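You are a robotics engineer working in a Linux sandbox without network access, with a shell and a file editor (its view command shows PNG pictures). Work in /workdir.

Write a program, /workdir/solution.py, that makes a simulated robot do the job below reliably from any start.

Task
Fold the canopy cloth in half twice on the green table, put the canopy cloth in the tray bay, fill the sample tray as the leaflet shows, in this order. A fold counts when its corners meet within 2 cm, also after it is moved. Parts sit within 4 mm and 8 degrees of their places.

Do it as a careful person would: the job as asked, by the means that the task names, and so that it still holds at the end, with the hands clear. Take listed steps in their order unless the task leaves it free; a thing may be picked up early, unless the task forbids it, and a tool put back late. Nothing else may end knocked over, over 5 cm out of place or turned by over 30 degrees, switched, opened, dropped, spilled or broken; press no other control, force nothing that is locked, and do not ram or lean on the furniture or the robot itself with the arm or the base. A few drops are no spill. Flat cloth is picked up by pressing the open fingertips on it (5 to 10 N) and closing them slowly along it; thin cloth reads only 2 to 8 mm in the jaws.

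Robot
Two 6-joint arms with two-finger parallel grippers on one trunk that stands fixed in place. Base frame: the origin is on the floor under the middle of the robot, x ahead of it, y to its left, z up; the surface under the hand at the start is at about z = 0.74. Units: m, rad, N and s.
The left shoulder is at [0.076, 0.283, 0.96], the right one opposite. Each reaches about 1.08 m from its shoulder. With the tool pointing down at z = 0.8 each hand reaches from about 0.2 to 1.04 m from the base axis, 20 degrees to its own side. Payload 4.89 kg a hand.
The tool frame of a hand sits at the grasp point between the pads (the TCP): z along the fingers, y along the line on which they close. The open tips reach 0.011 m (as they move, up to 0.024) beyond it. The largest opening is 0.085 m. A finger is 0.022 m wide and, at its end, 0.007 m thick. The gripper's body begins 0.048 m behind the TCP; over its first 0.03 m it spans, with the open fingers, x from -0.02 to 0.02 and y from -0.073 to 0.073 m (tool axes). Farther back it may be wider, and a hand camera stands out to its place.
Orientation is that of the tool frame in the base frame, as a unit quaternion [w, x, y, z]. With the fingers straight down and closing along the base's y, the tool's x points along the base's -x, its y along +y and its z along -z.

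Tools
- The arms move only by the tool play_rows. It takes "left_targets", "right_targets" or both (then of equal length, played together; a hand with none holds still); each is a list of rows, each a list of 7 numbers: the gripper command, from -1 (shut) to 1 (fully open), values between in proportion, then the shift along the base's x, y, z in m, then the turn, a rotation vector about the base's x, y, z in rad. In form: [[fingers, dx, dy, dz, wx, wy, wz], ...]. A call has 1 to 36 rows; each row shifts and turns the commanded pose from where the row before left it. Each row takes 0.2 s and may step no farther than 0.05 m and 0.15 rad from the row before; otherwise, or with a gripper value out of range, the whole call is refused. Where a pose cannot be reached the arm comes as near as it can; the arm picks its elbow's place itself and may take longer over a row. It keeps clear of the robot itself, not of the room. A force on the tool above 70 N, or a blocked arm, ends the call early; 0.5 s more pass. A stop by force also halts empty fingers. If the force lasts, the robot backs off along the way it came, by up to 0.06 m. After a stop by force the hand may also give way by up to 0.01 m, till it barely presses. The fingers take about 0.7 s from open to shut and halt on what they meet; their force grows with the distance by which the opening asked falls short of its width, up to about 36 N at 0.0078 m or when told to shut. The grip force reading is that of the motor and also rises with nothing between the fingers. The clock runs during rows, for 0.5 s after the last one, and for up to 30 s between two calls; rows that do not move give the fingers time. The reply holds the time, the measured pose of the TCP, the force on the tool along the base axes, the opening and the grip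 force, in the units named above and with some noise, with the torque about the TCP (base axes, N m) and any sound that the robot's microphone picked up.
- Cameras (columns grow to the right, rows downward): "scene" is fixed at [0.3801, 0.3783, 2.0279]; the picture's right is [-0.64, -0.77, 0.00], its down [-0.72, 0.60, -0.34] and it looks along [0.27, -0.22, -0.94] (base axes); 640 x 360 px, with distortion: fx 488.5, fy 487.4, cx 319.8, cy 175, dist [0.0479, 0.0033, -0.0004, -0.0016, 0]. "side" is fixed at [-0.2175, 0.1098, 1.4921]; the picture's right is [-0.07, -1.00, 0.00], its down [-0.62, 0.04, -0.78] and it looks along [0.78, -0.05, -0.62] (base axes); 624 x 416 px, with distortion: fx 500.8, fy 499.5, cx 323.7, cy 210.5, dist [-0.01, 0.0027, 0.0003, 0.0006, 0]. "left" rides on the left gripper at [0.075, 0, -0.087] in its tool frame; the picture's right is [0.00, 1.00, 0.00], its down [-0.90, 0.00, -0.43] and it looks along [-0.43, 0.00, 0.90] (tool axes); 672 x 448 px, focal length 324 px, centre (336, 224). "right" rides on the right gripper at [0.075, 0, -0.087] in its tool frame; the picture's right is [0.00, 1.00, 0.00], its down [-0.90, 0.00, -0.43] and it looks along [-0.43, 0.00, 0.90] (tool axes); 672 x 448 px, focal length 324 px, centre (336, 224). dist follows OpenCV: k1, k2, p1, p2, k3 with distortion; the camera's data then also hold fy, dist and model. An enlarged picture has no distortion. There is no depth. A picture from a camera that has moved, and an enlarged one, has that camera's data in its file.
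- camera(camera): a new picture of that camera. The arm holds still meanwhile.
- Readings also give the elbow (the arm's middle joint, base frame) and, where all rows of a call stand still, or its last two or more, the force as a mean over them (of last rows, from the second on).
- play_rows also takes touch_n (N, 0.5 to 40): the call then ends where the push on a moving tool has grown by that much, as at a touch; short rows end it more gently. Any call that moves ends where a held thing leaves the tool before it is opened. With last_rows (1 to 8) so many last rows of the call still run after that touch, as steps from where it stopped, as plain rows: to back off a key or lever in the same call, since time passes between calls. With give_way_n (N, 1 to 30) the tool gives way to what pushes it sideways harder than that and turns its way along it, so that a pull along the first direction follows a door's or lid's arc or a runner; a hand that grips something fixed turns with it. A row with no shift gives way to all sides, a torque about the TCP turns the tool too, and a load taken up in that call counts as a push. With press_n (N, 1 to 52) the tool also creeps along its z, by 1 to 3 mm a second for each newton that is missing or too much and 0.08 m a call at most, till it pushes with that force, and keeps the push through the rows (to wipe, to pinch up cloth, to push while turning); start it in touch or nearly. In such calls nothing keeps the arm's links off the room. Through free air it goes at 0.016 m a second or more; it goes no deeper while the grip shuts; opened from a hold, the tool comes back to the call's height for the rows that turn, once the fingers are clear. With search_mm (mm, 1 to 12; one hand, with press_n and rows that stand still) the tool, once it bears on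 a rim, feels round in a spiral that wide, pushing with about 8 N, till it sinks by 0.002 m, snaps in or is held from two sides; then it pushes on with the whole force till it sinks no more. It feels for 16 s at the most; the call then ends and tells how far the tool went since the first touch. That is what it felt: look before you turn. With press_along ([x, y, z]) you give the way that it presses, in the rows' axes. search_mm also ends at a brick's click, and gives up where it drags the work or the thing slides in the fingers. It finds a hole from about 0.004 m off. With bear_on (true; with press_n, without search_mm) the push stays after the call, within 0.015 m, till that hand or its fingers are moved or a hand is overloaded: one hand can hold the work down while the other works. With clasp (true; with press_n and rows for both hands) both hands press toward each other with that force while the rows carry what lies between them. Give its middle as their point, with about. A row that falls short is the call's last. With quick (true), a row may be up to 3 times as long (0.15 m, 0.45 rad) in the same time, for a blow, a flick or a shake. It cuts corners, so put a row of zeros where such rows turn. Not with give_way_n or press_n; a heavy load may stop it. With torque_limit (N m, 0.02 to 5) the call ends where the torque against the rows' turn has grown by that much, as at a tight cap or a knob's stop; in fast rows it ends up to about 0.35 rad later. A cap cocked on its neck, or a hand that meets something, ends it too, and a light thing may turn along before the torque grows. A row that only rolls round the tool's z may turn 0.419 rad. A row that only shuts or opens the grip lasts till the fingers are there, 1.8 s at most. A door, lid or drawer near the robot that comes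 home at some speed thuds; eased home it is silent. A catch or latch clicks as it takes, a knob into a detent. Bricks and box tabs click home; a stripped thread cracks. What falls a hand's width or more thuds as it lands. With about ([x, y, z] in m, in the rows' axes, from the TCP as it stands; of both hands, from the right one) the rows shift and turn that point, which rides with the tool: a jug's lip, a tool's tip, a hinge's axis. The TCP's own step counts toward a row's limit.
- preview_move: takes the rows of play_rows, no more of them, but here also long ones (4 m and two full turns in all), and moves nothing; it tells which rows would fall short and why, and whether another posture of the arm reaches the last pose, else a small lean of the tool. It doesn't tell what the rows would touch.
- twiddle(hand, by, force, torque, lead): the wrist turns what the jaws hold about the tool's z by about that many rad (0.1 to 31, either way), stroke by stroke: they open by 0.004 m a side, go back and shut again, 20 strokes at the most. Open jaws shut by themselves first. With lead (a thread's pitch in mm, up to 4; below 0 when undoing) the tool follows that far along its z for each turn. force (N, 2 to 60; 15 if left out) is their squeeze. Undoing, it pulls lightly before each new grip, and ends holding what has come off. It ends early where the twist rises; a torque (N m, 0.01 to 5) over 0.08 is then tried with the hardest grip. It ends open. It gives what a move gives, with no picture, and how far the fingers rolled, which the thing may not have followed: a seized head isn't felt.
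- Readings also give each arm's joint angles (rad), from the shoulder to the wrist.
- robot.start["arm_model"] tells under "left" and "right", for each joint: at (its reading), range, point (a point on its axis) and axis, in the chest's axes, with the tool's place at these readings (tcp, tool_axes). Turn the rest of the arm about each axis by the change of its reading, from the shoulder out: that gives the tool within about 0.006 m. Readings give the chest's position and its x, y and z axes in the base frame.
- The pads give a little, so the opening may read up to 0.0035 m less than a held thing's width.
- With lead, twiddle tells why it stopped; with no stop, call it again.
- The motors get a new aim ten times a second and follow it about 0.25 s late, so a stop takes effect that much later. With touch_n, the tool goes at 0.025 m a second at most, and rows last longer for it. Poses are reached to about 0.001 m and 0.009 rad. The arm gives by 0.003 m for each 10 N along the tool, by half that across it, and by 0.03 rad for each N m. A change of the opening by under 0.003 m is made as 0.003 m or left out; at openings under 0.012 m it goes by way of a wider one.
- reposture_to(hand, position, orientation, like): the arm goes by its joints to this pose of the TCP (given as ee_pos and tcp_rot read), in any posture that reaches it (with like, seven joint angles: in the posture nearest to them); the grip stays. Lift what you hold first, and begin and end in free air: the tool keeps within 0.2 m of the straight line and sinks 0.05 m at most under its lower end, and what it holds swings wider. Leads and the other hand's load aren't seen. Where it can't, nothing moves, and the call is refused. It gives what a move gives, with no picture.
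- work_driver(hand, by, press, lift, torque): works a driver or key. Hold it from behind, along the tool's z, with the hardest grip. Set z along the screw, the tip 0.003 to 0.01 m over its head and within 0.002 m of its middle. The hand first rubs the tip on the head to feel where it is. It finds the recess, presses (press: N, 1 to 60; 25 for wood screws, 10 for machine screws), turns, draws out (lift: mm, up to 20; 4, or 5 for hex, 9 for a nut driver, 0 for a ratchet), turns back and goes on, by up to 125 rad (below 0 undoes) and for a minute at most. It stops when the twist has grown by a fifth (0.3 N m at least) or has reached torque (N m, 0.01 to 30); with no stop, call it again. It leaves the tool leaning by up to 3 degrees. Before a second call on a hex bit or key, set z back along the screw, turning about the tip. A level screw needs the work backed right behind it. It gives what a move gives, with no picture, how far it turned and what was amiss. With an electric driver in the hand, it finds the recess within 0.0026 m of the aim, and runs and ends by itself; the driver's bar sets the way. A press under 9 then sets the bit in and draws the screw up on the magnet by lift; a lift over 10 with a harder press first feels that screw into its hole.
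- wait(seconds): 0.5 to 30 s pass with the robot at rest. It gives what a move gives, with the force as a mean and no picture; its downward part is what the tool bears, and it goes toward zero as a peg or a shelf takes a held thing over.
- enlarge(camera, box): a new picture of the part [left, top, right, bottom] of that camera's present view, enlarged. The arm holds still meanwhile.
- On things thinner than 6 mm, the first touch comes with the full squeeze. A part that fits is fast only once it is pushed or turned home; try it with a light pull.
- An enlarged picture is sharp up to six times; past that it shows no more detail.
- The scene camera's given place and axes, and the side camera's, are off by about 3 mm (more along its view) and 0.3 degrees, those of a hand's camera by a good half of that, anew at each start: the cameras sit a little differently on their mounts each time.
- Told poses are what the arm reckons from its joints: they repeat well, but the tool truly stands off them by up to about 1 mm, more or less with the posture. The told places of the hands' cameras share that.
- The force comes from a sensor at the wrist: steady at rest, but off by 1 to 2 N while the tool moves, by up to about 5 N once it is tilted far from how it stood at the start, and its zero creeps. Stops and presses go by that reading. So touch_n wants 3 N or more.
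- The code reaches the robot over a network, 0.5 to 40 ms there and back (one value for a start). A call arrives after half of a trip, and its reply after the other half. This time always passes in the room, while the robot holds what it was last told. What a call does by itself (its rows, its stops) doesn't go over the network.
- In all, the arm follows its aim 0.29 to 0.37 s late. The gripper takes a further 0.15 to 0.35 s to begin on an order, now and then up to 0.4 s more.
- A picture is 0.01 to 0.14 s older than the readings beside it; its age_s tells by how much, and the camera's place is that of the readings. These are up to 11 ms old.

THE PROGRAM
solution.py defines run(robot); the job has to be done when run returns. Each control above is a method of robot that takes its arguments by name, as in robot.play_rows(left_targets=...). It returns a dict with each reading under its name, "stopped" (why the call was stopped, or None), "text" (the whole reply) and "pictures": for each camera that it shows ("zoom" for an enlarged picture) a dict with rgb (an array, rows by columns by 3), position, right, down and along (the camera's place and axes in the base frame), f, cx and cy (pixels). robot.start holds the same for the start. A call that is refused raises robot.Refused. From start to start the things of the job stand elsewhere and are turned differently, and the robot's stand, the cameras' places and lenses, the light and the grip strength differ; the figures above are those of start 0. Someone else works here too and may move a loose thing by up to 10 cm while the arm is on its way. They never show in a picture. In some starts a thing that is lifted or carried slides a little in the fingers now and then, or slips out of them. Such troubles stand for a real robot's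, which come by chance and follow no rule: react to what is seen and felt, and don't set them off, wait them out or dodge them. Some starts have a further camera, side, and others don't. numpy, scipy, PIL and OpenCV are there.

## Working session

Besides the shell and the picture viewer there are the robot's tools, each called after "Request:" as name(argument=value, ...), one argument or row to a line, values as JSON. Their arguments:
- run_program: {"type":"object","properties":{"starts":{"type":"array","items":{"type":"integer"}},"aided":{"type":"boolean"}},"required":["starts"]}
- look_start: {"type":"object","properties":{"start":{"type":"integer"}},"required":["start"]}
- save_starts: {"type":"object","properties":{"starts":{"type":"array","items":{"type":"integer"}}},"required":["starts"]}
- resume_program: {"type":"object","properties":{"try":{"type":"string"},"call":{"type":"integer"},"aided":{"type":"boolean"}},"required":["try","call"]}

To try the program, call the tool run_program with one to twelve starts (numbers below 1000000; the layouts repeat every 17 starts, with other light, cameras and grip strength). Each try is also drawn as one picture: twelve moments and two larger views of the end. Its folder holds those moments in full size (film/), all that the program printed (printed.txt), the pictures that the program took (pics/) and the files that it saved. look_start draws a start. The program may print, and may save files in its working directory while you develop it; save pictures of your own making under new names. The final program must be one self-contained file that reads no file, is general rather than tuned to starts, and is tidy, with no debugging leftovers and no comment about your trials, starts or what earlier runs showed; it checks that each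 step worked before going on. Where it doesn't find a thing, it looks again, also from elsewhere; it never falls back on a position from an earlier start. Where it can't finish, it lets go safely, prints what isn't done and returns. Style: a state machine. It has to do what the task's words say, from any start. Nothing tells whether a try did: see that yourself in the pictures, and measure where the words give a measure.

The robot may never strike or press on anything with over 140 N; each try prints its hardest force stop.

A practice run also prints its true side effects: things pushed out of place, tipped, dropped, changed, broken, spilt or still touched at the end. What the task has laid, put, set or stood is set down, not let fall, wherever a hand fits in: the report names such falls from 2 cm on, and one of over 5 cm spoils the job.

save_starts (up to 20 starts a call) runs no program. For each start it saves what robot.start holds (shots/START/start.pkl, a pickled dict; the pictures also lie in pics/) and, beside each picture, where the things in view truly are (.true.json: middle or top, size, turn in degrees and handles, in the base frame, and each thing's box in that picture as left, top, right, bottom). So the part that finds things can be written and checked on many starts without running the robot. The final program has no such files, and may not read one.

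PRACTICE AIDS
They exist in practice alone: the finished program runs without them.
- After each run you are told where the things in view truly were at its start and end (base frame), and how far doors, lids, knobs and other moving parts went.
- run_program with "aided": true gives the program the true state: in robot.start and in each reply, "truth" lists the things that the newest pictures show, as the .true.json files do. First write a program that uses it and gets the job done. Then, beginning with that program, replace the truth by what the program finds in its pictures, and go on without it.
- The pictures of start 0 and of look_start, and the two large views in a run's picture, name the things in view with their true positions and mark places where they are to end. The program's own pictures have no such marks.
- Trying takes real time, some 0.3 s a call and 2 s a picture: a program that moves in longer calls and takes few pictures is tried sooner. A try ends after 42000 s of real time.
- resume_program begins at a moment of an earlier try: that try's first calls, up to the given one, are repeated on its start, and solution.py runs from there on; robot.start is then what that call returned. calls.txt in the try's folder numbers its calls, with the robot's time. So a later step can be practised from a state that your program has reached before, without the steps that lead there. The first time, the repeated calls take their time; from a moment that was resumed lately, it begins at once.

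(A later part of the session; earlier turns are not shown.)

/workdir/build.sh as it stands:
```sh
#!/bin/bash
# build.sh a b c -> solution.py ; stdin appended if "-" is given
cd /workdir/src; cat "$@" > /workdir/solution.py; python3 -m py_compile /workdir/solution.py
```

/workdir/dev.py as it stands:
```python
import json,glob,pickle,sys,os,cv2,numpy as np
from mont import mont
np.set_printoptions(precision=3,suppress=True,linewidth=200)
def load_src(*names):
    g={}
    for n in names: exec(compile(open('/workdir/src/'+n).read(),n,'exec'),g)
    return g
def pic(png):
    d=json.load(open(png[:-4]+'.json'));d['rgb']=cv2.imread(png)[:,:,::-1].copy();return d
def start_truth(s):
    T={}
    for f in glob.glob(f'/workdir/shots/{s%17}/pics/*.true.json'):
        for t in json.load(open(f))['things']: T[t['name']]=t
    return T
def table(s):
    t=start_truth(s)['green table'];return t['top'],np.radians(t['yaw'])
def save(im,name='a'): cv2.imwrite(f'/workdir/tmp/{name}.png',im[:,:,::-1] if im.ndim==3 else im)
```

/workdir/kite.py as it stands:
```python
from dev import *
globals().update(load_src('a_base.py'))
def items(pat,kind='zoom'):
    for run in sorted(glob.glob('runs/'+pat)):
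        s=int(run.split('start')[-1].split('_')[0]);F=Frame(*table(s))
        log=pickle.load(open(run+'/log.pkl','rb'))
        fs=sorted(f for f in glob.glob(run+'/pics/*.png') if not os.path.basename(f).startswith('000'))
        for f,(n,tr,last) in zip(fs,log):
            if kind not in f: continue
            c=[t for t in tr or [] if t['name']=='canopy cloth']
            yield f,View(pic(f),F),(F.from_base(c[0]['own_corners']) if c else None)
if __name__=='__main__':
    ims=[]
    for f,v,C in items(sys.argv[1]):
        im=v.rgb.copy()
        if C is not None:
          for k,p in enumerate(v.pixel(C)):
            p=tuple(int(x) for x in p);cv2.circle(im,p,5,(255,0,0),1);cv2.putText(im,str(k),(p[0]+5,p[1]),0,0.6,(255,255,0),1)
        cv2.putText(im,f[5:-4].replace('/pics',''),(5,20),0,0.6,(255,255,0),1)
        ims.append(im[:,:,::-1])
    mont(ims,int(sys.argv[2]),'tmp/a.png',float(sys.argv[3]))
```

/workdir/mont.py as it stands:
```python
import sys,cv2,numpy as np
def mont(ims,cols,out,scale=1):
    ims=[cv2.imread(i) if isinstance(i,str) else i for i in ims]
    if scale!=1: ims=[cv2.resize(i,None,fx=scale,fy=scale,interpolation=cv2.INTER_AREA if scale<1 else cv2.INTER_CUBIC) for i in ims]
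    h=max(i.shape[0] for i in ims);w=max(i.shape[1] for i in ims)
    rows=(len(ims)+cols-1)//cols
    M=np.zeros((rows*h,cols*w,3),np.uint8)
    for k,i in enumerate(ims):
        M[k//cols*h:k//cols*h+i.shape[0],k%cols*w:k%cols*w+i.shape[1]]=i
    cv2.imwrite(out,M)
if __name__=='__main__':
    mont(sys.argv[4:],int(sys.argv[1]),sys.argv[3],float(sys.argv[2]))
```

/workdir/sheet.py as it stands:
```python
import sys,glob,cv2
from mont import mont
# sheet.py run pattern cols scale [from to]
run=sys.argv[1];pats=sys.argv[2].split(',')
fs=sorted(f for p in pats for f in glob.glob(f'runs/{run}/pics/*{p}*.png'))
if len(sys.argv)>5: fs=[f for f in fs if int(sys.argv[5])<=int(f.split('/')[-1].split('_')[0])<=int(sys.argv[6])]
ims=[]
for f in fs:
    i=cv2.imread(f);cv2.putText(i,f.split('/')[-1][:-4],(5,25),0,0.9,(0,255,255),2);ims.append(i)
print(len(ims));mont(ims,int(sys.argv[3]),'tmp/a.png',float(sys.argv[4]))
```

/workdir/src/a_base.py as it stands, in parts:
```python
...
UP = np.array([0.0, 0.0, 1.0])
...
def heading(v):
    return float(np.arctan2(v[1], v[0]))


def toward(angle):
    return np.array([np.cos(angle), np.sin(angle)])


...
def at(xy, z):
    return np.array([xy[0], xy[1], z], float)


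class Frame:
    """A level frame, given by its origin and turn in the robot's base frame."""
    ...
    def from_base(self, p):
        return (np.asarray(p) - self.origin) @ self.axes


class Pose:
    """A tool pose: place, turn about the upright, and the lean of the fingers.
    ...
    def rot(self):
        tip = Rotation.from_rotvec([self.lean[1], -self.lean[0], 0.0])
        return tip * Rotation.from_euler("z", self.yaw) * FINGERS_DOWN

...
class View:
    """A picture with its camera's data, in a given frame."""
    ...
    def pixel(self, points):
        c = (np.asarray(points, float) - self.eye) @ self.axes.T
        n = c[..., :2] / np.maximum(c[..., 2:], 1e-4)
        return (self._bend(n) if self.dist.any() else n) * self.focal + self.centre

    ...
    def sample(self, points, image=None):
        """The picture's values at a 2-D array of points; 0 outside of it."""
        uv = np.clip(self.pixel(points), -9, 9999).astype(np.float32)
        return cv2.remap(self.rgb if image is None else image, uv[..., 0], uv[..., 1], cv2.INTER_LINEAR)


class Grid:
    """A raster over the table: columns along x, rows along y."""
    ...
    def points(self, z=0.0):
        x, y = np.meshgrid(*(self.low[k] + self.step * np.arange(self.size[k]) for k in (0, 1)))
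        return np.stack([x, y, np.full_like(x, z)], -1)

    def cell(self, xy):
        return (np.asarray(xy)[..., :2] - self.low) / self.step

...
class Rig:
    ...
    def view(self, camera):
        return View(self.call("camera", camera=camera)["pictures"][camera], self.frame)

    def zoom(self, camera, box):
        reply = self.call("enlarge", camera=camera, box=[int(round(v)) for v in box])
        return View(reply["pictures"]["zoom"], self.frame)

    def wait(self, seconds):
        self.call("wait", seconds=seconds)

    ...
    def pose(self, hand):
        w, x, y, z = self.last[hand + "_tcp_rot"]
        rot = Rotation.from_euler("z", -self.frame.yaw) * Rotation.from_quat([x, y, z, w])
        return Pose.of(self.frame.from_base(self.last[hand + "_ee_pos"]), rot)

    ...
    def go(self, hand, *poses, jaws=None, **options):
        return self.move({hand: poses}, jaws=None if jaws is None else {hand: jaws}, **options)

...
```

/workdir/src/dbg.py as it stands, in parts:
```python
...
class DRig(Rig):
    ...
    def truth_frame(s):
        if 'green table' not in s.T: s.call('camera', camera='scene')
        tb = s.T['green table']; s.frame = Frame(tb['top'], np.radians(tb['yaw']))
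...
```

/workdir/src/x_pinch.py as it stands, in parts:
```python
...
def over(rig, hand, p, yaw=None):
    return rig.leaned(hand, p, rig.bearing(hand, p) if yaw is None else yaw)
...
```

Request:
resume_program(
  try="runs/010_start13",
  call=83,
  aided=true,
)

```text
start 13: the program ran to its end; ended at 223 s after 21 calls; force stops 0; side effects: none; picture: runs/014_start13/film.png
truly, at the start (base frame, m): canopy cloth middle [0.786, 0.164, 0.755], its own corners [[0.693, 0.246, 0.75], [0.749, 0.184, 0.741], [0.86, 0.074, 0.741], [0.874, 0.23, 0.741]], 30% lying open; green table top [0.94, 0.11, 0.74], turned -90.0 degrees; tray bay top [0.914, -0.115, 0.745], turned -90.0 degrees; red sample handle middle [1.101, -0.28, 0.779], turned 7.0 degrees; black sample handle middle [0.761, -0.376, 0.779], turned -84.0 degrees; blue sample handle middle [0.839, -0.284, 0.779], turned -156.0 degrees; yellow sample handle middle [0.946, -0.316, 0.779], turned 156.0 degrees; black sample runner middle [0.92, -0.416, 0.762], turned 129.0 degrees; white sample runner middle [0.64, -0.269, 0.762], turned 38.0 degrees; brown sample knob middle [0.647, -0.419, 0.759], turned 22.0 degrees; pink sample knob middle [1.031, -0.316, 0.759], turned 139.0 degrees; brown sample ferrule middle [0.866, -0.45, 0.767], turned -27.0 degrees; gold sample ferrule middle [0.767, -0.454, 0.767], turned 173.0 degrees; silver sample finial middle [0.703, -0.287, 0.755], turned 145.0 degrees; teal sample finial middle [0.848, -0.367, 0.755], turned 15.0 degrees; sample tray middle [0.822, -0.115, 0.752], turned -90.0 degrees
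truly, at the end (base frame, m): canopy cloth middle [0.909, -0.122, 0.749], its own corners [[0.844, -0.182, 0.749], [0.846, -0.184, 0.762], [0.836, -0.182, 0.766], [0.839, -0.185, 0.762]], 26% lying open; green table top [0.94, 0.11, 0.74], turned -90.0 degrees; tray bay top [0.914, -0.115, 0.745], turned -90.0 degrees; red sample handle middle [1.101, -0.28, 0.779], turned 7.0 degrees; black sample handle middle [0.761, -0.376, 0.779], turned -84.0 degrees; blue sample handle middle [0.839, -0.284, 0.779], turned -156.0 degrees; yellow sample handle middle [0.946, -0.316, 0.779], turned 156.0 degrees; black sample runner middle [0.92, -0.416, 0.762], turned 129.0 degrees; white sample runner middle [0.646, -0.269, 0.762], turned 19.0 degrees; brown sample knob middle [0.647, -0.419, 0.759], turned 22.0 degrees; pink sample knob middle [1.031, -0.316, 0.759], turned 139.0 degrees; brown sample ferrule middle [0.866, -0.45, 0.767], turned -27.0 degrees; gold sample ferrule middle [0.767, -0.454, 0.767], turned 173.0 degrees; silver sample finial middle [0.703, -0.287, 0.755], turned 145.0 degrees; teal sample finial middle [0.848, -0.367, 0.755], turned 15.0 degrees; sample tray middle [0.822, -0.115, 0.752], turned -90.0 degrees
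1 cloth [[-58, -118, 8], [-56, -117, 14], [-56, -105, 17], [-59, -108, 13]] 0.25 0.02 {}
[-0.061 -0.251  0.01   0.073 -0.252  0.01 ]
4  t 179.4 r [ 0.01  -0.181  0.019] F [-0.6 -0.6  1.5] w 0.0704 gf 1.0
5  t 187.1 r [-0.019 -0.291  0.019] F [-0.4  0.7  2.8] w 0.0704 gf 0.6
7 cloth [[49, -348, -2], [47, -356, 13], [48, -366, 14], [51, -363, 10]] 0.25 0.018 {}
[-0.09  -0.359  0.     0.048 -0.366  0.014]
9  t 198.3 r [-0.006 -0.358  0.009] F [-1.2  1.3  6.7] w 0.0452 gf 0.0
10 cloth [[49, -348, -2], [47, -356, 13], [48, -366, 14], [51, -363, 10]] 0.25 0.018 {}
11  t 205.2 r [-0.007 -0.362  0.007] F [  0.8 -10.4   6.5] w 0.0036 gf 12.3
13 cloth [[27, -291, 180], [44, -270, 196], [47, -272, 205], [48, -275, 197]] 0.1 0.206 {}
13  t 208.5 r [-0.006 -0.265  0.202] F [-1.1  0.   1.3] w 0.0032 gf 9.9
15 cloth [[274, -6, 177], [291, 16, 193], [293, 13, 202], [294, 11, 194]] 0.09 0.203 {}
  ! 16 the right forearm leant on something, up to 31 N
  ! 16 hardest press of base, trunk or arm so far: 31 N
17 cloth [[285, -95, 11], [291, -90, 35], [293, -97, 41], [291, -100, 28]] 0.24 0.044 {}
17  t 216.1 r [ 0.239 -0.091  0.04 ] F [-1.5  0.4  4. ] w 0.0032 gf 10.2
  ! 18 the right forearm leant on something, up to 32 N
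  ! 18 hardest press of base, trunk or arm so far: 32 N
  ! 19 the right forearm leant on something, up to 30 N
  ! 19 hardest press of base, trunk or arm so far: 32 N
  ! 20 hardest press of base, trunk or arm so far: 32 N
21 cloth [[292, -96, 9], [294, -94, 22], [292, -104, 26], [295, -101, 22]] 0.26 0.026 {}
```

```bash
cd /workdir && python3 sheet.py '014*' right,side 3 0.7; ls runs/014_start13/film; python3 - <<'EOF'
import pickle,numpy as np
np.set_printoptions(precision=3,suppress=True,linewidth=200)
s=pickle.load(open('/workdir/shots/13/start.pkl','rb'))
print(s['arm_model']['right'])
for n,tr,last in pickle.load(open('/workdir/runs/014_start13/log.pkl','rb')):
    print(n,last['right_joint angles'],last['right_elbow'],last['right_ee_pos'])
EOF
```

```text
6
00_171s.png
01_171s.png
02_171s.png
03_187s.png
04_187s.png
05_198s.png
06_198s.png
07_211s.png
08_211s.png
09_223s.png
10_223s.png
11_223s.png
{'at': [-0.20298, -0.11851, 0.0, 2.01271, 1.89386, 1.57097, -0.20246], 'range': [[-2.96706, 2.96706], [-1.65806, 1.95477], [0.0, 0.0], [0.03491, 2.86234], [-1.15192, 4.76475], [-2.96706, 2.96706], [-3.05433, 3.05433]], 'point': [[0.06, -0.42, 0.0], [0.0878, -0.2848, 0.0], [0.0878, -0.2848, 0.0], [0.0122, -0.403, 0.422], [0.3762, -0.4779, 0.2975], [0.4018, -0.3535, 0.2975], [0.4998, -0.3737, 0.1974]], 'axis': [[0.0, 0.0, 1.0], [0.2016, 0.9795, 0.0], [0.0, 0.0, 0.0], [0.2016, 0.9795, 0.0], [-0.2016, -0.9795, 0.0], [-0.9795, 0.2016, 0.0003], [-0.0003, -0.0001, -1.0]], 'slides': [False, False, False, False, False, False, False], 'tcp': [0.4997, -0.3737, 0.0554], 'tool_axes': [[-1.0, 0.0004, 0.0003], [0.0004, 1.0, -0.0001], [-0.0003, -0.0001, -1.0]]}
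1 [-0.101, 0.098, 0.0, 1.731, 1.827, 1.574, 0.002] [0.102, -0.4169, 1.3832] [0.5908, -0.3397, 1.0406]
7 [0.583, 0.892, 0.0, 1.065, 1.955, 1.571, 2.15] [0.332, -0.232, 1.2269] [0.6482, 0.1291, 0.837]
10 [0.859, 1.309, 0.0, 1.442, 3.986, 2.402, -1.319] [0.3231, -0.1052, 1.0699] [0.5822, 0.1162, 0.7485]
13 [0.639, 0.705, 0.0, 1.316, 2.436, 1.869, -0.991] [0.277, -0.2501, 1.284] [0.6748, 0.1158, 0.9417]
15 [0.192, 0.984, 0.0, 0.826, 2.307, 1.656, -1.403] [0.4059, -0.346, 1.1951] [0.9592, -0.1304, 0.9387]
17 [0.25, 1.044, 0.0, 1.494, 3.428, 1.768, -1.415] [0.4141, -0.323, 1.1741] [0.8493, -0.1292, 0.7803]
21 [0.194, 0.941, 0.0, 0.752, 1.693, 1.566, 0.002] [0.3959, -0.3471, 1.2099] [0.8506, -0.1266, 0.9201]
```

View /workdir/tmp/a.png

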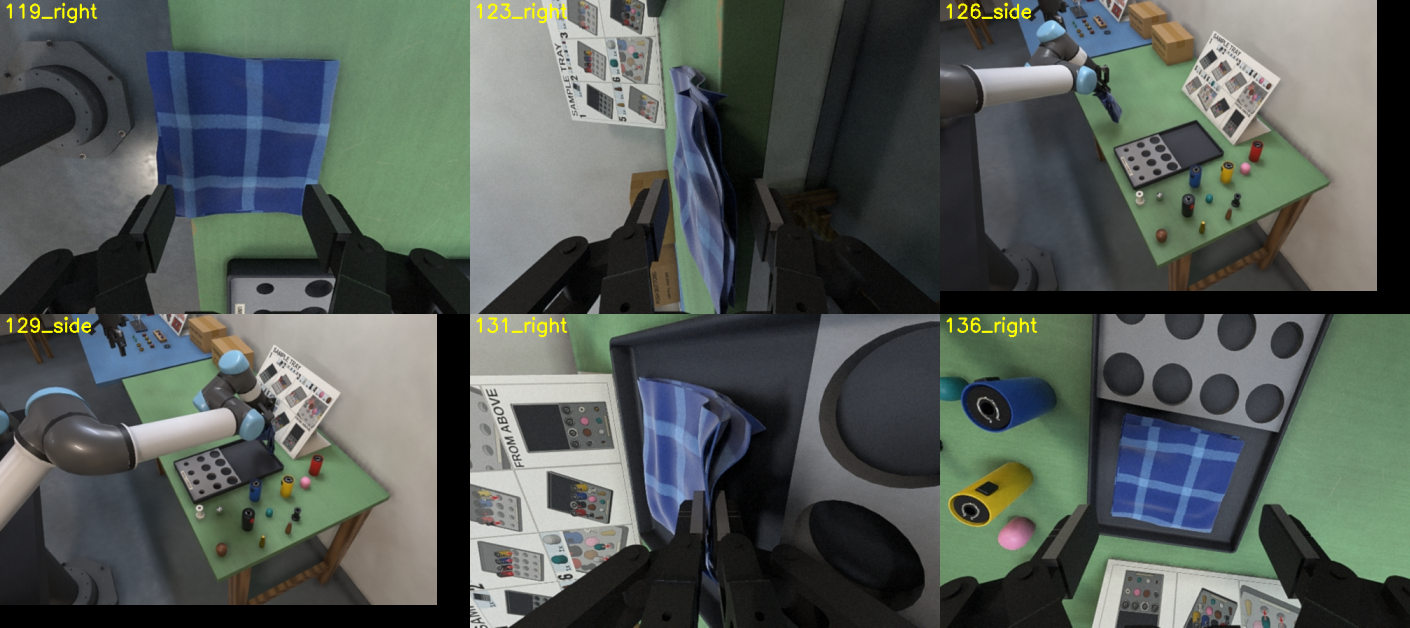

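View /workdir/runs/014_start13/film.png

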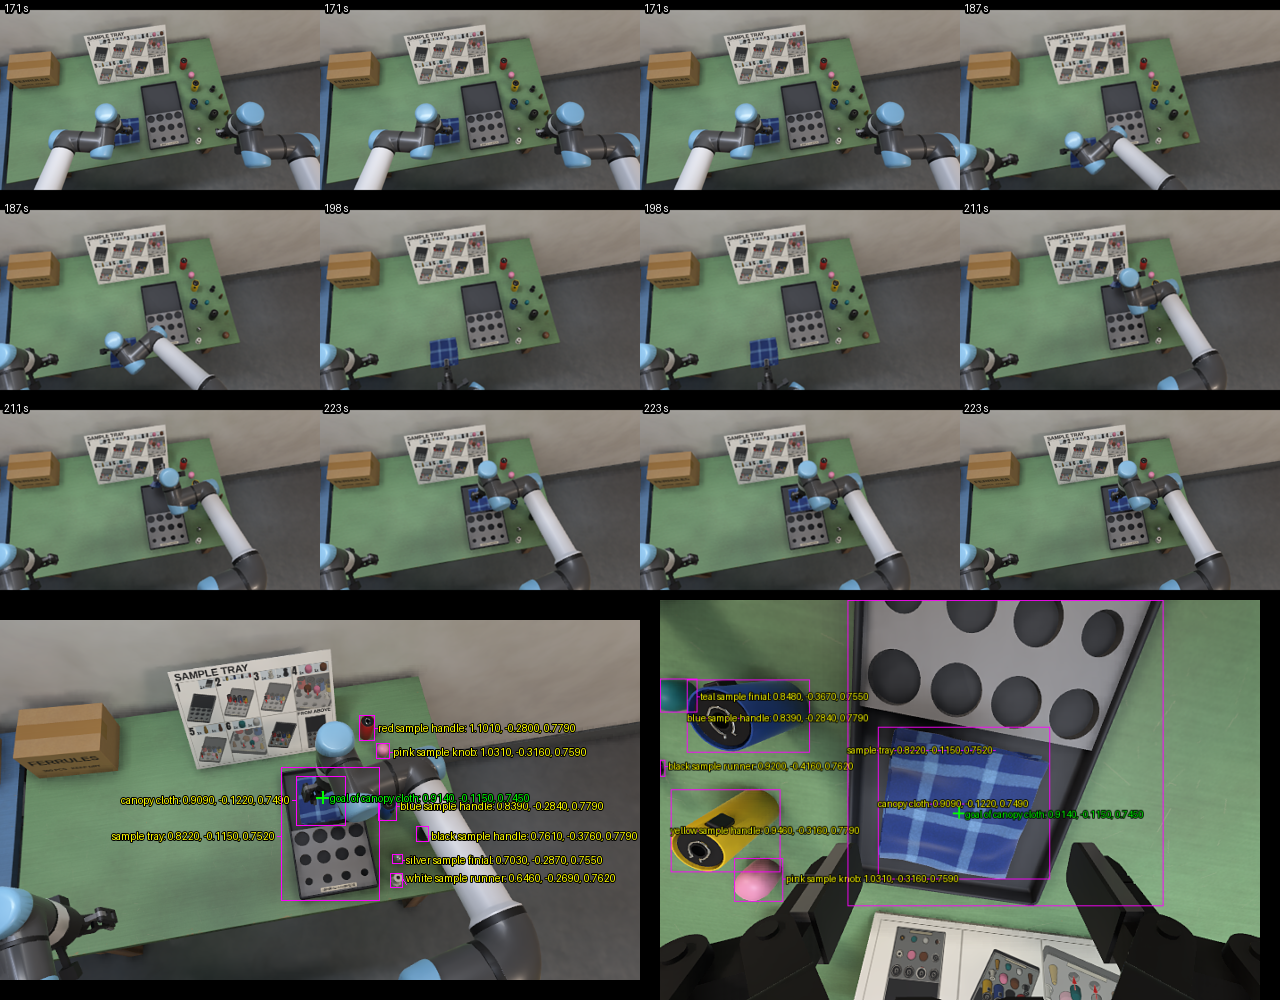

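```bash
cd /workdir
python3 kite.py '007*' 5 0.5
```

```text
(no output)
```

View /workdir/tmp/a.png

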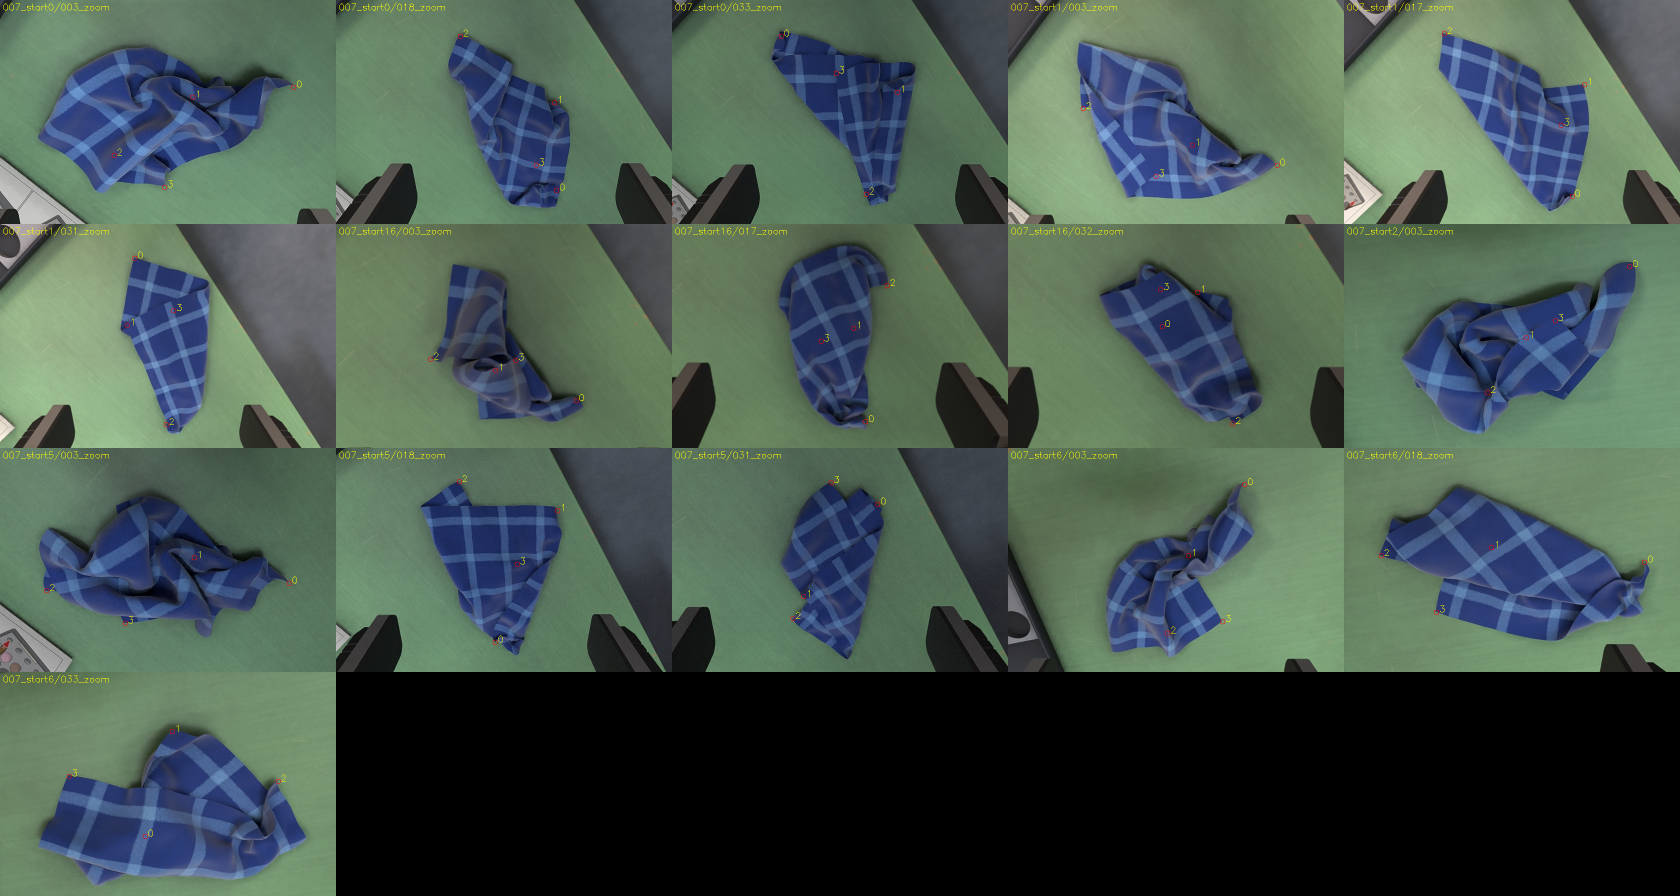

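```bash
cd /workdir && cat > tmp/t1.py <<'EOF'
import sys;sys.path.insert(0,'/workdir')
from kite import *
ims=[]
L=list(items('007*'))
for f,v,C in [L[i] for i in (0,4,6,9,14)]:
    c=C.mean(0)[:2];g=Grid(c-0.2,c+0.2,0.001)
    im=v.sample(g.points(0.005)).astype(np.float32)
    b=cv2.GaussianBlur(im,(0,0),1.2)+4
    l=np.log(b)
    gb=l[...,1]-l[...,2];rb=l[...,0]-l[...,2]
    tab=np.median(b[(gb>0.15)],0);print(f,tab,np.median(b[gb<-0.3],0))
    row=[im.astype(np.uint8)[...,::-1]]
    for x,lo,hi in ((gb,-1,0.5),(l[...,1]-l[...,0],0,0.5),(b[...,1]-b[...,0],0,40),(b[...,2]+b[...,1]-2*b[...,0],0,160)):
        row.append(cv2.cvtColor((np.clip((x-lo)/(hi-lo),0,1)*255).astype(np.uint8),cv2.COLOR_GRAY2BGR))
    ims+= [r[::-1].copy() for r in row]
mont(ims,5,'tmp/a.png',0.7)
EOF
python3 tmp/t1.py
```

```text
runs/007_start0/pics/003_zoom.png [107.019 141.971 113.103] [ 58.836  74.12  130.015]
runs/007_start1/pics/017_zoom.png [134.947 163.894 123.743] [ 62.299  76.399 135.623]
runs/007_start16/pics/003_zoom.png [103.776 127.824  94.85 ] [48.361 55.771 89.97 ]
runs/007_start2/pics/003_zoom.png [102.052 134.906 106.104] [ 52.392  68.862 120.413]
runs/007_start6/pics/018_zoom.png [114.147 143.208 109.417] [ 53.911  68.996 123.168]
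```

View /workdir/tmp/a.png

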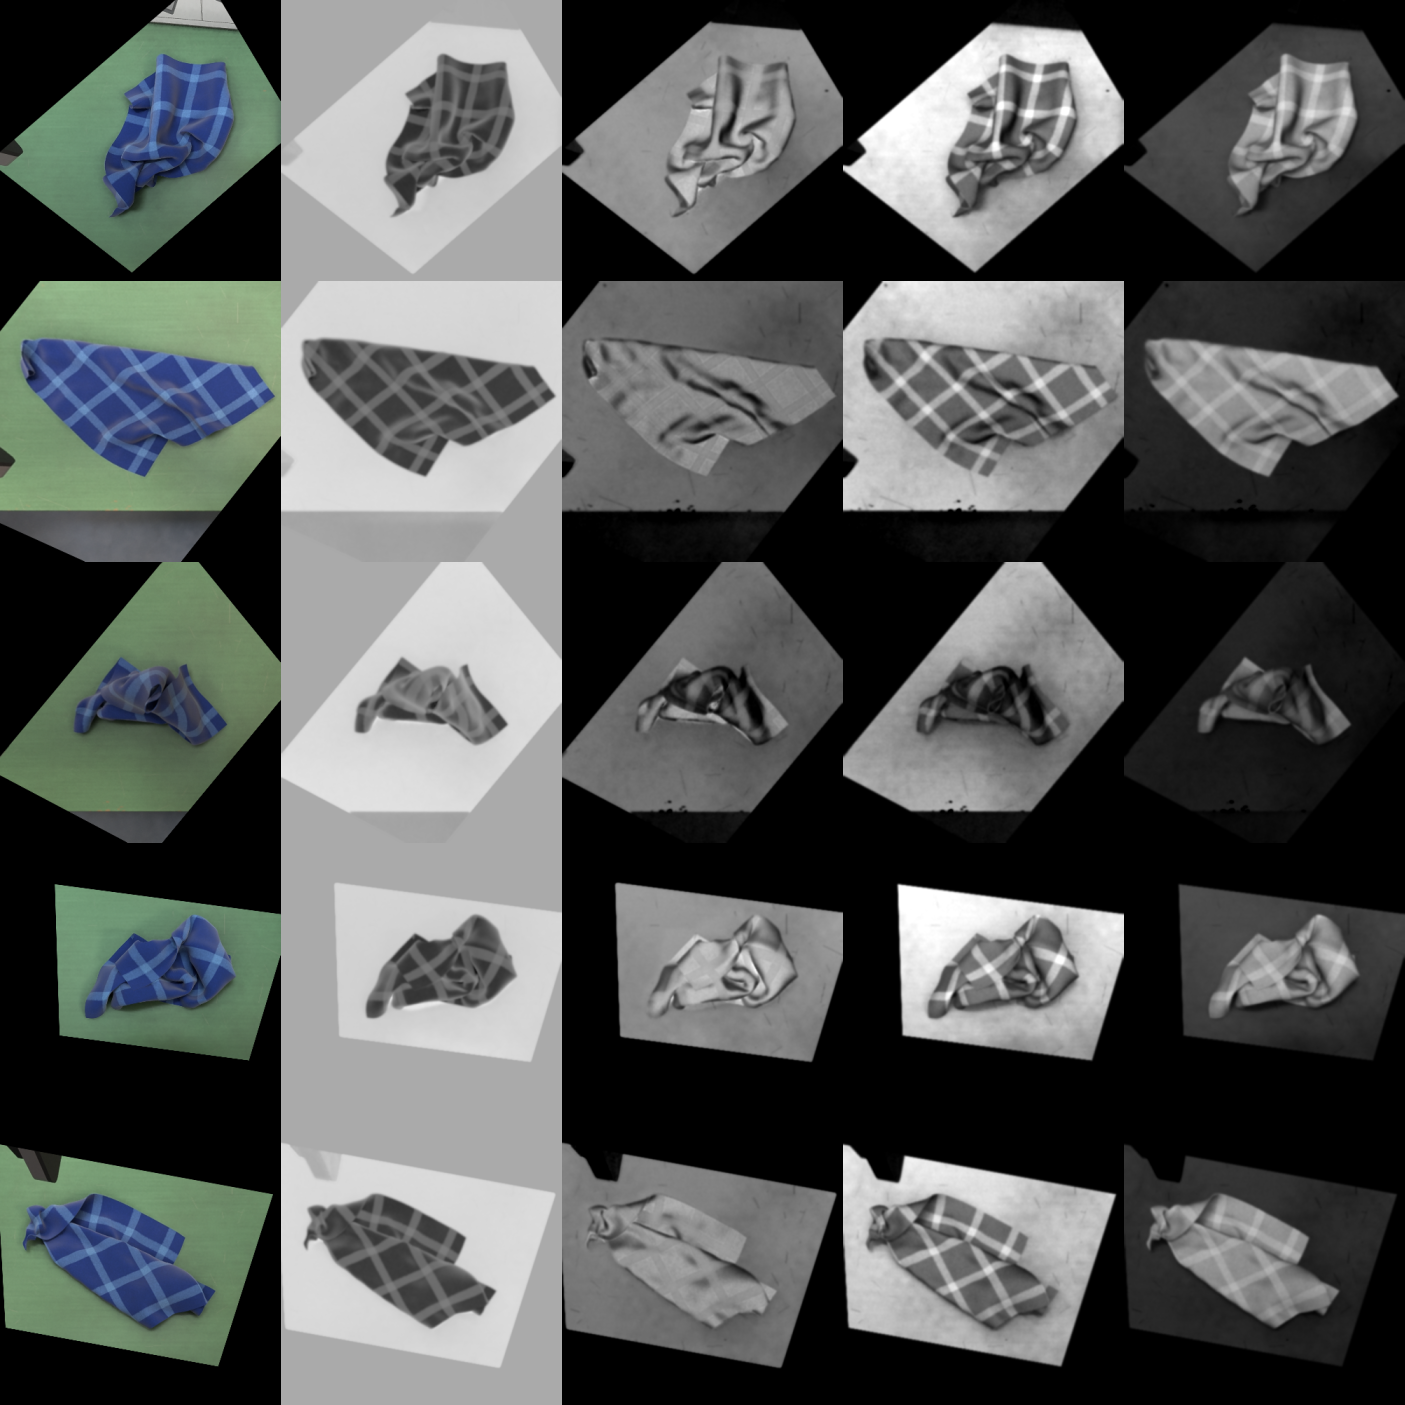

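```bash
cd /workdir && cat > tmp/t1.py <<'EOF'
import sys;sys.path.insert(0,'/workdir')
from kite import *
ims=[]
L=list(items('008*'))+list(items('006*'))
print([f for f,v,C in L])
for f,v,C in L[:6]:
    c=C.mean(0)[:2];g=Grid(c-0.2,c+0.2,0.001)
    im=v.sample(g.points(0.003))
    l=np.log(cv2.GaussianBlur(im.astype(np.float32),(0,0),1.2)+4)
    gb=l[...,1]-l[...,2];gr=l[...,1]-l[...,0]
    S=gb+1.5*gr
    im=im[...,::-1].copy()
    for p in g.cell(C): cv2.circle(im,tuple(int(round(x)) for x in p),3,(0,0,255),1)
    ims+=[im[::-1].copy(),cv2.cvtColor((np.clip((S+.6)/1,0,1)*255).astype(np.uint8),cv2.COLOR_GRAY2BGR)[::-1].copy()]
mont(ims,4,'tmp/a.png',1)
EOF
python3 tmp/t1.py
```

```text
[]Traceback (most recent call last):
  File "/workdir/tmp/t1.py", line 15, in <module>
    mont(ims,4,'tmp/a.png',1)
    ~~~~^^^^^^^^^^^^^^^^^^^^^
  File "/workdir/mont.py", line 5, in mont
    h=max(i.shape[0] for i in ims);w=max(i.shape[1] for i in ims)
ValueError: max() iterable argument is empty
```

View /workdir/tmp/a.png

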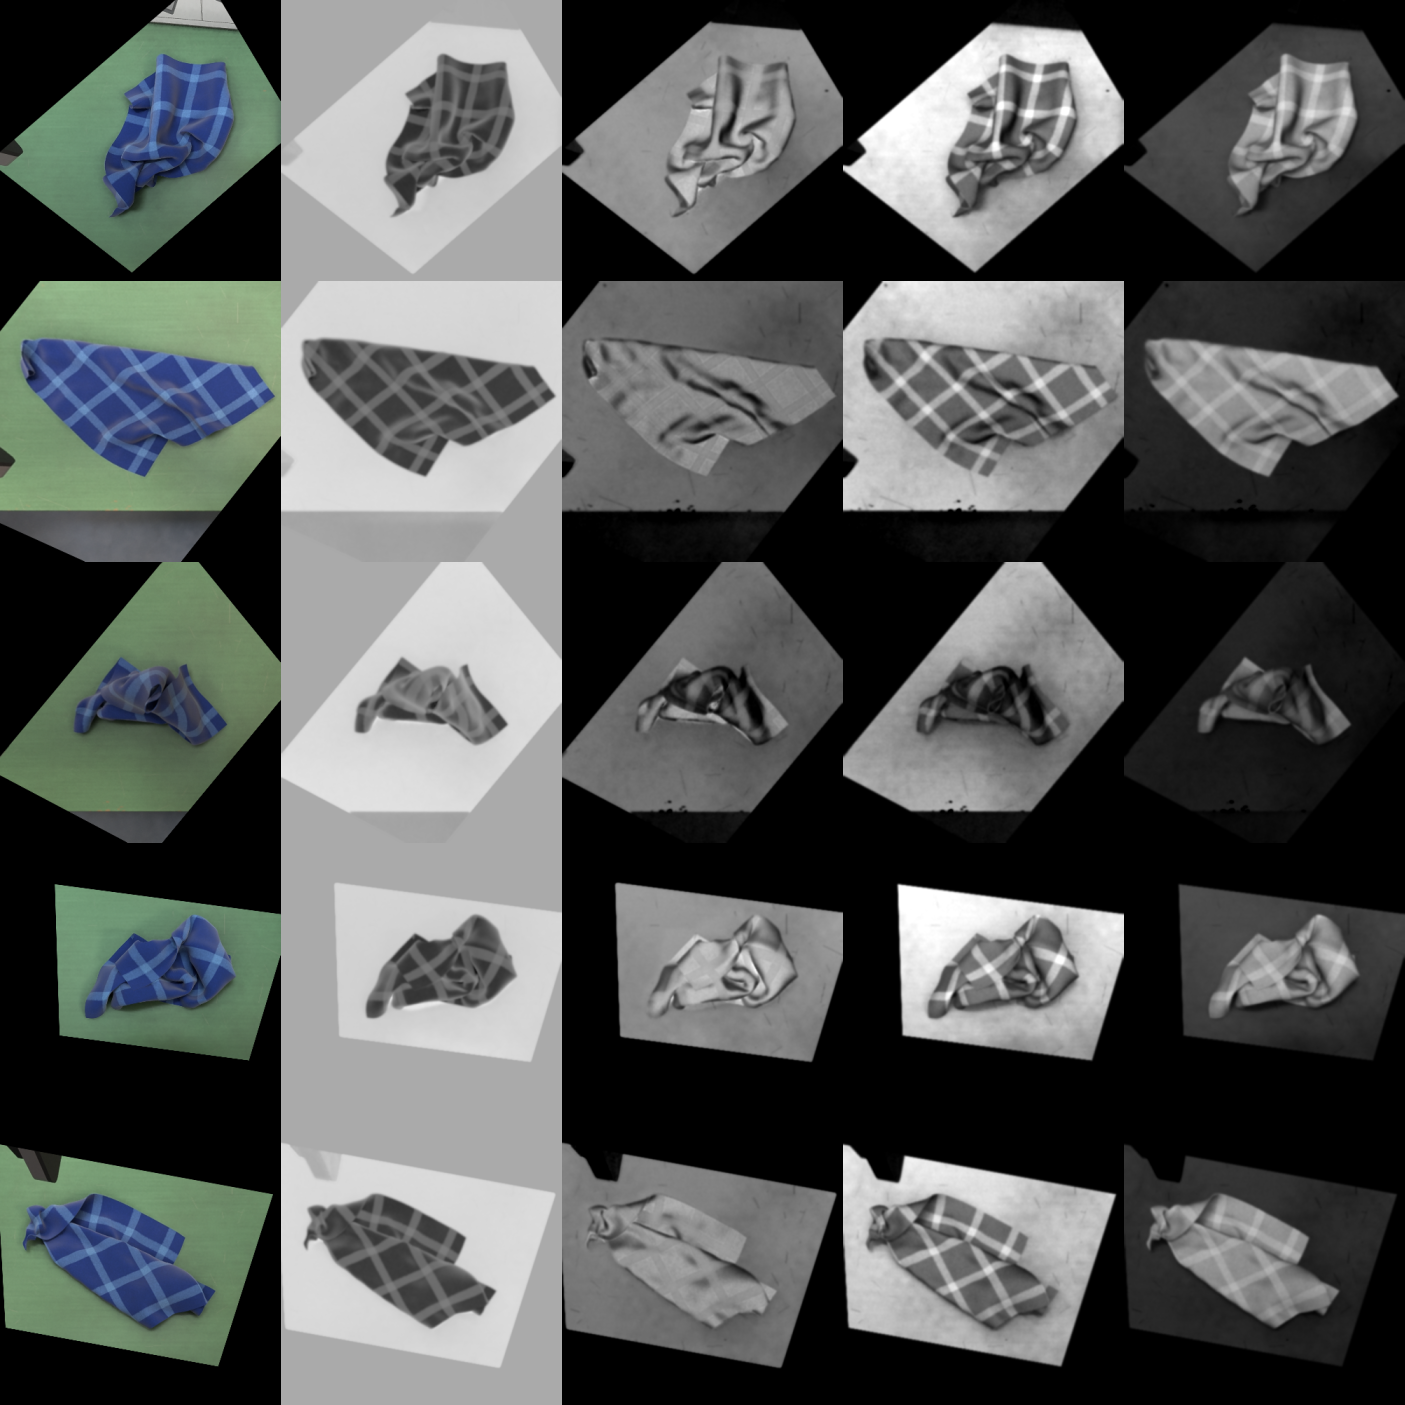

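```bash
cd /workdir && ls runs/008_start13/pics/*.png runs/010_start13/pics/*.png | xargs -n1 basename | tr '\n' ' '; rm tmp/a.png; cat > tmp/t1.py <<'EOF'
import sys;sys.path.insert(0,'/workdir')
from kite import *
ims=[]
F=Frame(*table(13))
fs=sorted(glob.glob('runs/008_start13/pics/*zoom.png'))[-2:]+sorted(glob.glob('runs/010_start13/pics/*zoom.png'))[-2:]
if not fs: fs=sorted(glob.glob('runs/008_start13/pics/*left.png'))[-2:]+sorted(glob.glob('runs/010_start13/pics/*left.png'))[-2:]
for f in fs:
    v=View(pic(f),F);g=Grid([-0.25,-0.34],[0.15,0.06],0.001)
    im=v.sample(g.points(0.003))
    l=np.log(cv2.GaussianBlur(im.astype(np.float32),(0,0),1.2)+4)
    gb=l[...,1]-l[...,2];gr=l[...,1]-l[...,0]
    S=gb+1.5*gr
    im=im[...,::-1].copy()
    ims+=[im[::-1].copy(),cv2.cvtColor((np.clip((S+.6)/1,0,1)*255).astype(np.uint8),cv2.COLOR_GRAY2BGR)[::-1].copy()]
print(fs)
mont(ims,4,'tmp/a.png',1)
EOF
python3 tmp/t1.py
```

```text
040_scene.png 041_scene.png 057_side.png 060_left.png 066_left.png 069_left.png 070_scene.png 084_side.png 086_left.png 093_left.png 100_side.png 104_left.png 109_left.png ['runs/008_start13/pics/060_left.png', 'runs/008_start13/pics/066_left.png', 'runs/010_start13/pics/104_left.png', 'runs/010_start13/pics/109_left.png']
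```

View /workdir/tmp/a.png

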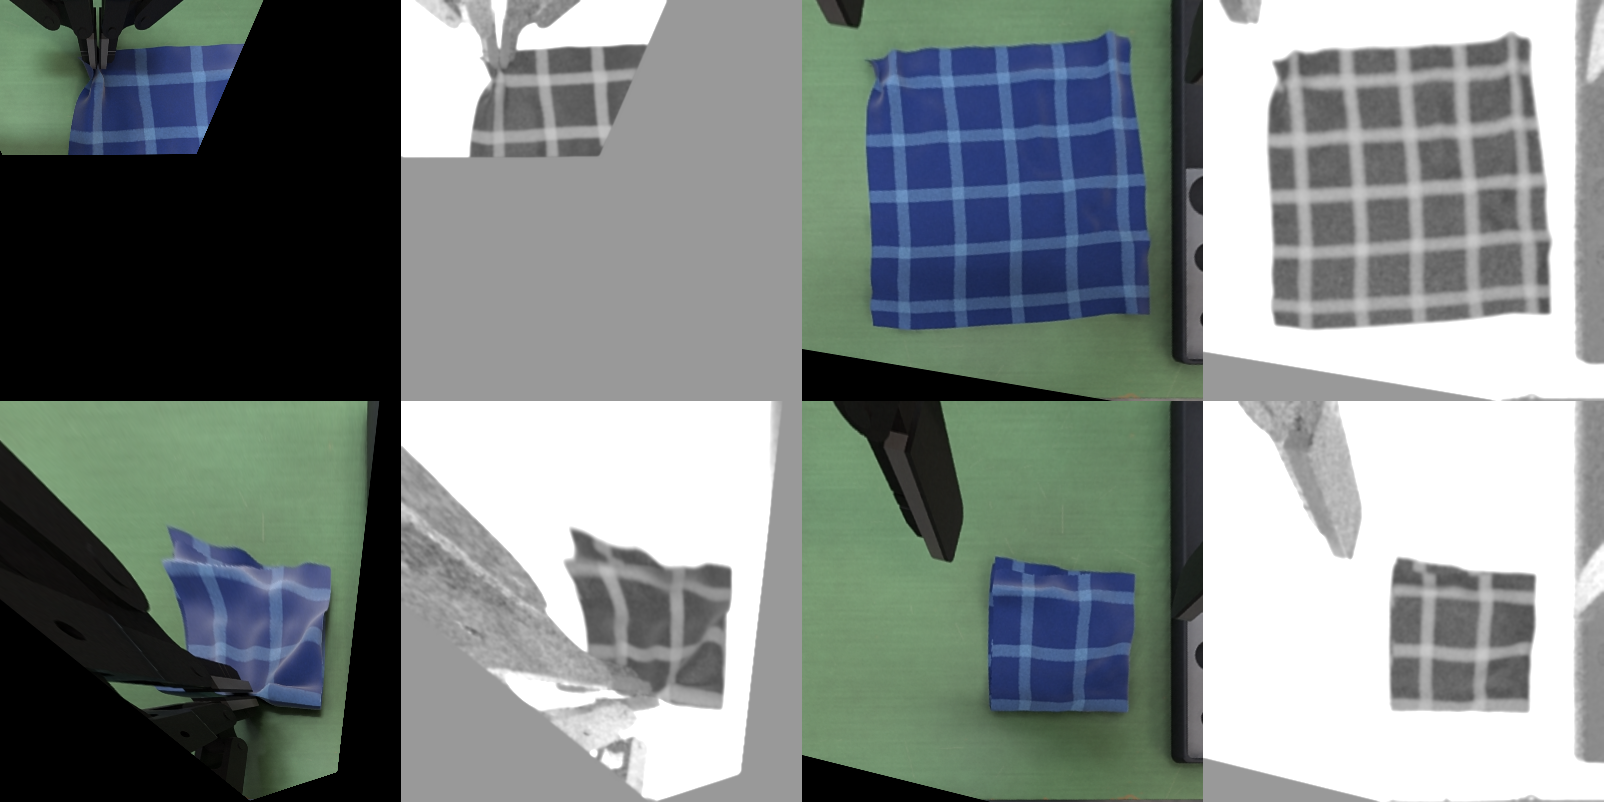

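```bash
cd /workdir
./build.sh a_base.py dbg.py x_pinch.py - <<'EOF'
def run(robot):
    rig=DRig(robot);rig.truth_frame()
    rig.go('left',over(rig,'left',[-0.3,-0.35,0.3]))
    h='right'
    p=np.array([0.1,-0.4,0.2])
    v=rig.view('side');e=v.eye;b=heading(p-e)
    for yaw,w in ((b,0.0),(b,0.045),(b,0.085),(b+np.pi/2,0.0),(b-np.pi/2,0.085)):
        rig.go(h,Pose(p,yaw,0.5*toward(b+np.pi)),jaws=w);rig.wait(1)
        uv=v.pixel(p+0.07*-rig.pose(h).rot.apply(UP));rig.zoom('side',[uv[0]-90,uv[1]-60,uv[0]+90,uv[1]+60])
    rig.go(h,Pose(p,b));v=rig.view('side');v=rig.view('scene')
    for xy,z,yaw in (((0.225,-0.2),0.15,np.pi/2),((0.225,-0.25),0.3,np.pi/2),((0.2,-0.2),0.15,np.pi),((0.25,-0.2),0.15,0),((0.225,-0.12),0.12,np.pi/2)):
        rig.go(h,Pose(at(xy,z),yaw),jaws=0.085);rig.view(h)
    print(rig.T['sample tray'],rig.T['tray bay'])
EOF
```

```text
(no output)
```

Request:
run_program(
  starts=[13],
  aided=true,
)

```text
start 13: the program ran to its end; ended at 49 s after 30 calls; force stops 0; side effects: none; picture: runs/015_start13/film.png
truly, at the start (base frame, m): canopy cloth middle [0.786, 0.164, 0.755], its own corners [[0.693, 0.246, 0.75], [0.749, 0.184, 0.741], [0.86, 0.074, 0.741], [0.874, 0.23, 0.741]], 30% lying open; green table top [0.94, 0.11, 0.74], turned -90.0 degrees; tray bay top [0.914, -0.115, 0.745], turned -90.0 degrees; red sample handle middle [1.101, -0.28, 0.779], turned 7.0 degrees; black sample handle middle [0.761, -0.376, 0.779], turned -84.0 degrees; blue sample handle middle [0.839, -0.284, 0.779], turned -156.0 degrees; yellow sample handle middle [0.946, -0.316, 0.779], turned 156.0 degrees; black sample runner middle [0.92, -0.416, 0.762], turned 129.0 degrees; white sample runner middle [0.64,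 -0.269, 0.762], turned 38.0 degrees; brown sample knob middle [0.647, -0.419, 0.759], turned 22.0 degrees; pink sample knob middle [1.031, -0.316, 0.759], turned 139.0 degrees; brown sample ferrule middle [0.866, -0.45, 0.767], turned -27.0 degrees; gold sample ferrule middle [0.767, -0.454, 0.767], turned 173.0 degrees; silver sample finial middle [0.703, -0.287, 0.755], turned 145.0 degrees; teal sample finial middle [0.848, -0.367, 0.755], turned 15.0 degrees; sample tray middle [0.822, -0.115, 0.752], turned -90.0 degrees
truly, at the end (base frame, m): canopy cloth middle [0.786, 0.164, 0.755], its own corners [[0.693, 0.246, 0.75], [0.749, 0.184, 0.741], [0.86, 0.074, 0.741], [0.874, 0.23, 0.741]], 30% lying open; green table top [0.94, 0.11, 0.74], turned -90.0 degrees; tray bay top [0.914, -0.115, 0.745], turned -90.0 degrees; red sample handle middle [1.101, -0.28, 0.779], turned 7.0 degrees; black sample handle middle [0.761, -0.376, 0.779], turned -84.0 degrees; blue sample handle middle [0.839, -0.284, 0.779], turned -156.0 degrees; yellow sample handle middle [0.946, -0.316, 0.779], turned 156.0 degrees; black sample runner middle [0.92, -0.416, 0.762], turned 129.0 degrees; white sample runner middle [0.64, -0.269, 0.762], turned 38.0 degrees; brown sample knob middle [0.647, -0.419, 0.759], turned 22.0 degrees; pink sample knob middle [1.031, -0.316, 0.759], turned 139.0 degrees; brown sample ferrule middle [0.866, -0.45, 0.767], turned -27.0 degrees; gold sample ferrule middle [0.767, -0.454, 0.767], turned 173.0 degrees; silver sample finial middle [0.703, -0.287, 0.755], turned 145.0 degrees; teal sample finial middle [0.848, -0.367, 0.755], turned 15.0 degrees; sample tray middle [0.822, -0.115, 0.752], turned -90.0 degrees
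{'name': 'sample tray', 'centre': [0.822, -0.115, 0.752], 'size': [0.212, 0.37, 0.024], 'yaw': -90.0, 'tilt': 0, 'foot_top_z': [0.74, 0.764]} {'name': 'tray bay', 'top': [0.914, -0.115, 0.745], 'size': [0.2, 0.174], 'yaw': -90.0}
```

```bash
cd /workdir && cat > tmp/t1.py <<'EOF'
import sys;sys.path.insert(0,'/workdir')
from kite import *
F=Frame(*table(13))
log=pickle.load(open('runs/015_start13/log.pkl','rb'))
fs=sorted(f for f in glob.glob('runs/015_start13/pics/*.png') if '/000' not in f)
ims=[]
for f,(n,tr,last) in zip(fs,log):
    if 'zoom' not in f: continue
    v=View(pic(f),F);w,x,y,z=last['right_tcp_rot'];R=F.axes.T@Rotation.from_quat([x,y,z,w]).as_matrix();p=F.from_base(last['right_ee_pos'])
    # orthographic resample in tool plane facing the camera
    d=R.T@(p-v.eye);k=1 if abs(d[0])>abs(d[1]) else 0
    a,b=np.meshgrid(np.arange(-0.13,0.13,0.0005),np.arange(-0.2,0.04,0.0005))
    P=p+a[...,None]*R[:,k]+b[...,None]*R[:,2]
    im=v.sample(P)[...,::-1];im=np.clip(255*(im/255.)**0.6,0,255).astype(np.uint8).copy()
    for t in range(-120,121,20):
        for s in range(-200,41,20): cv2.circle(im,(260+2*t,400+2*s),2 if t==0 or s==0 else 1,(0,0,255),-1)
    cv2.putText(im,'xy'[k]+' w%.3f'%last['right_width'],(5,20),0,0.7,(0,255,255),2);ims.append(im)
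mont(ims,3,'tmp/a.png',1)
EOF
python3 tmp/t1.py
```

```text
(no output)
```

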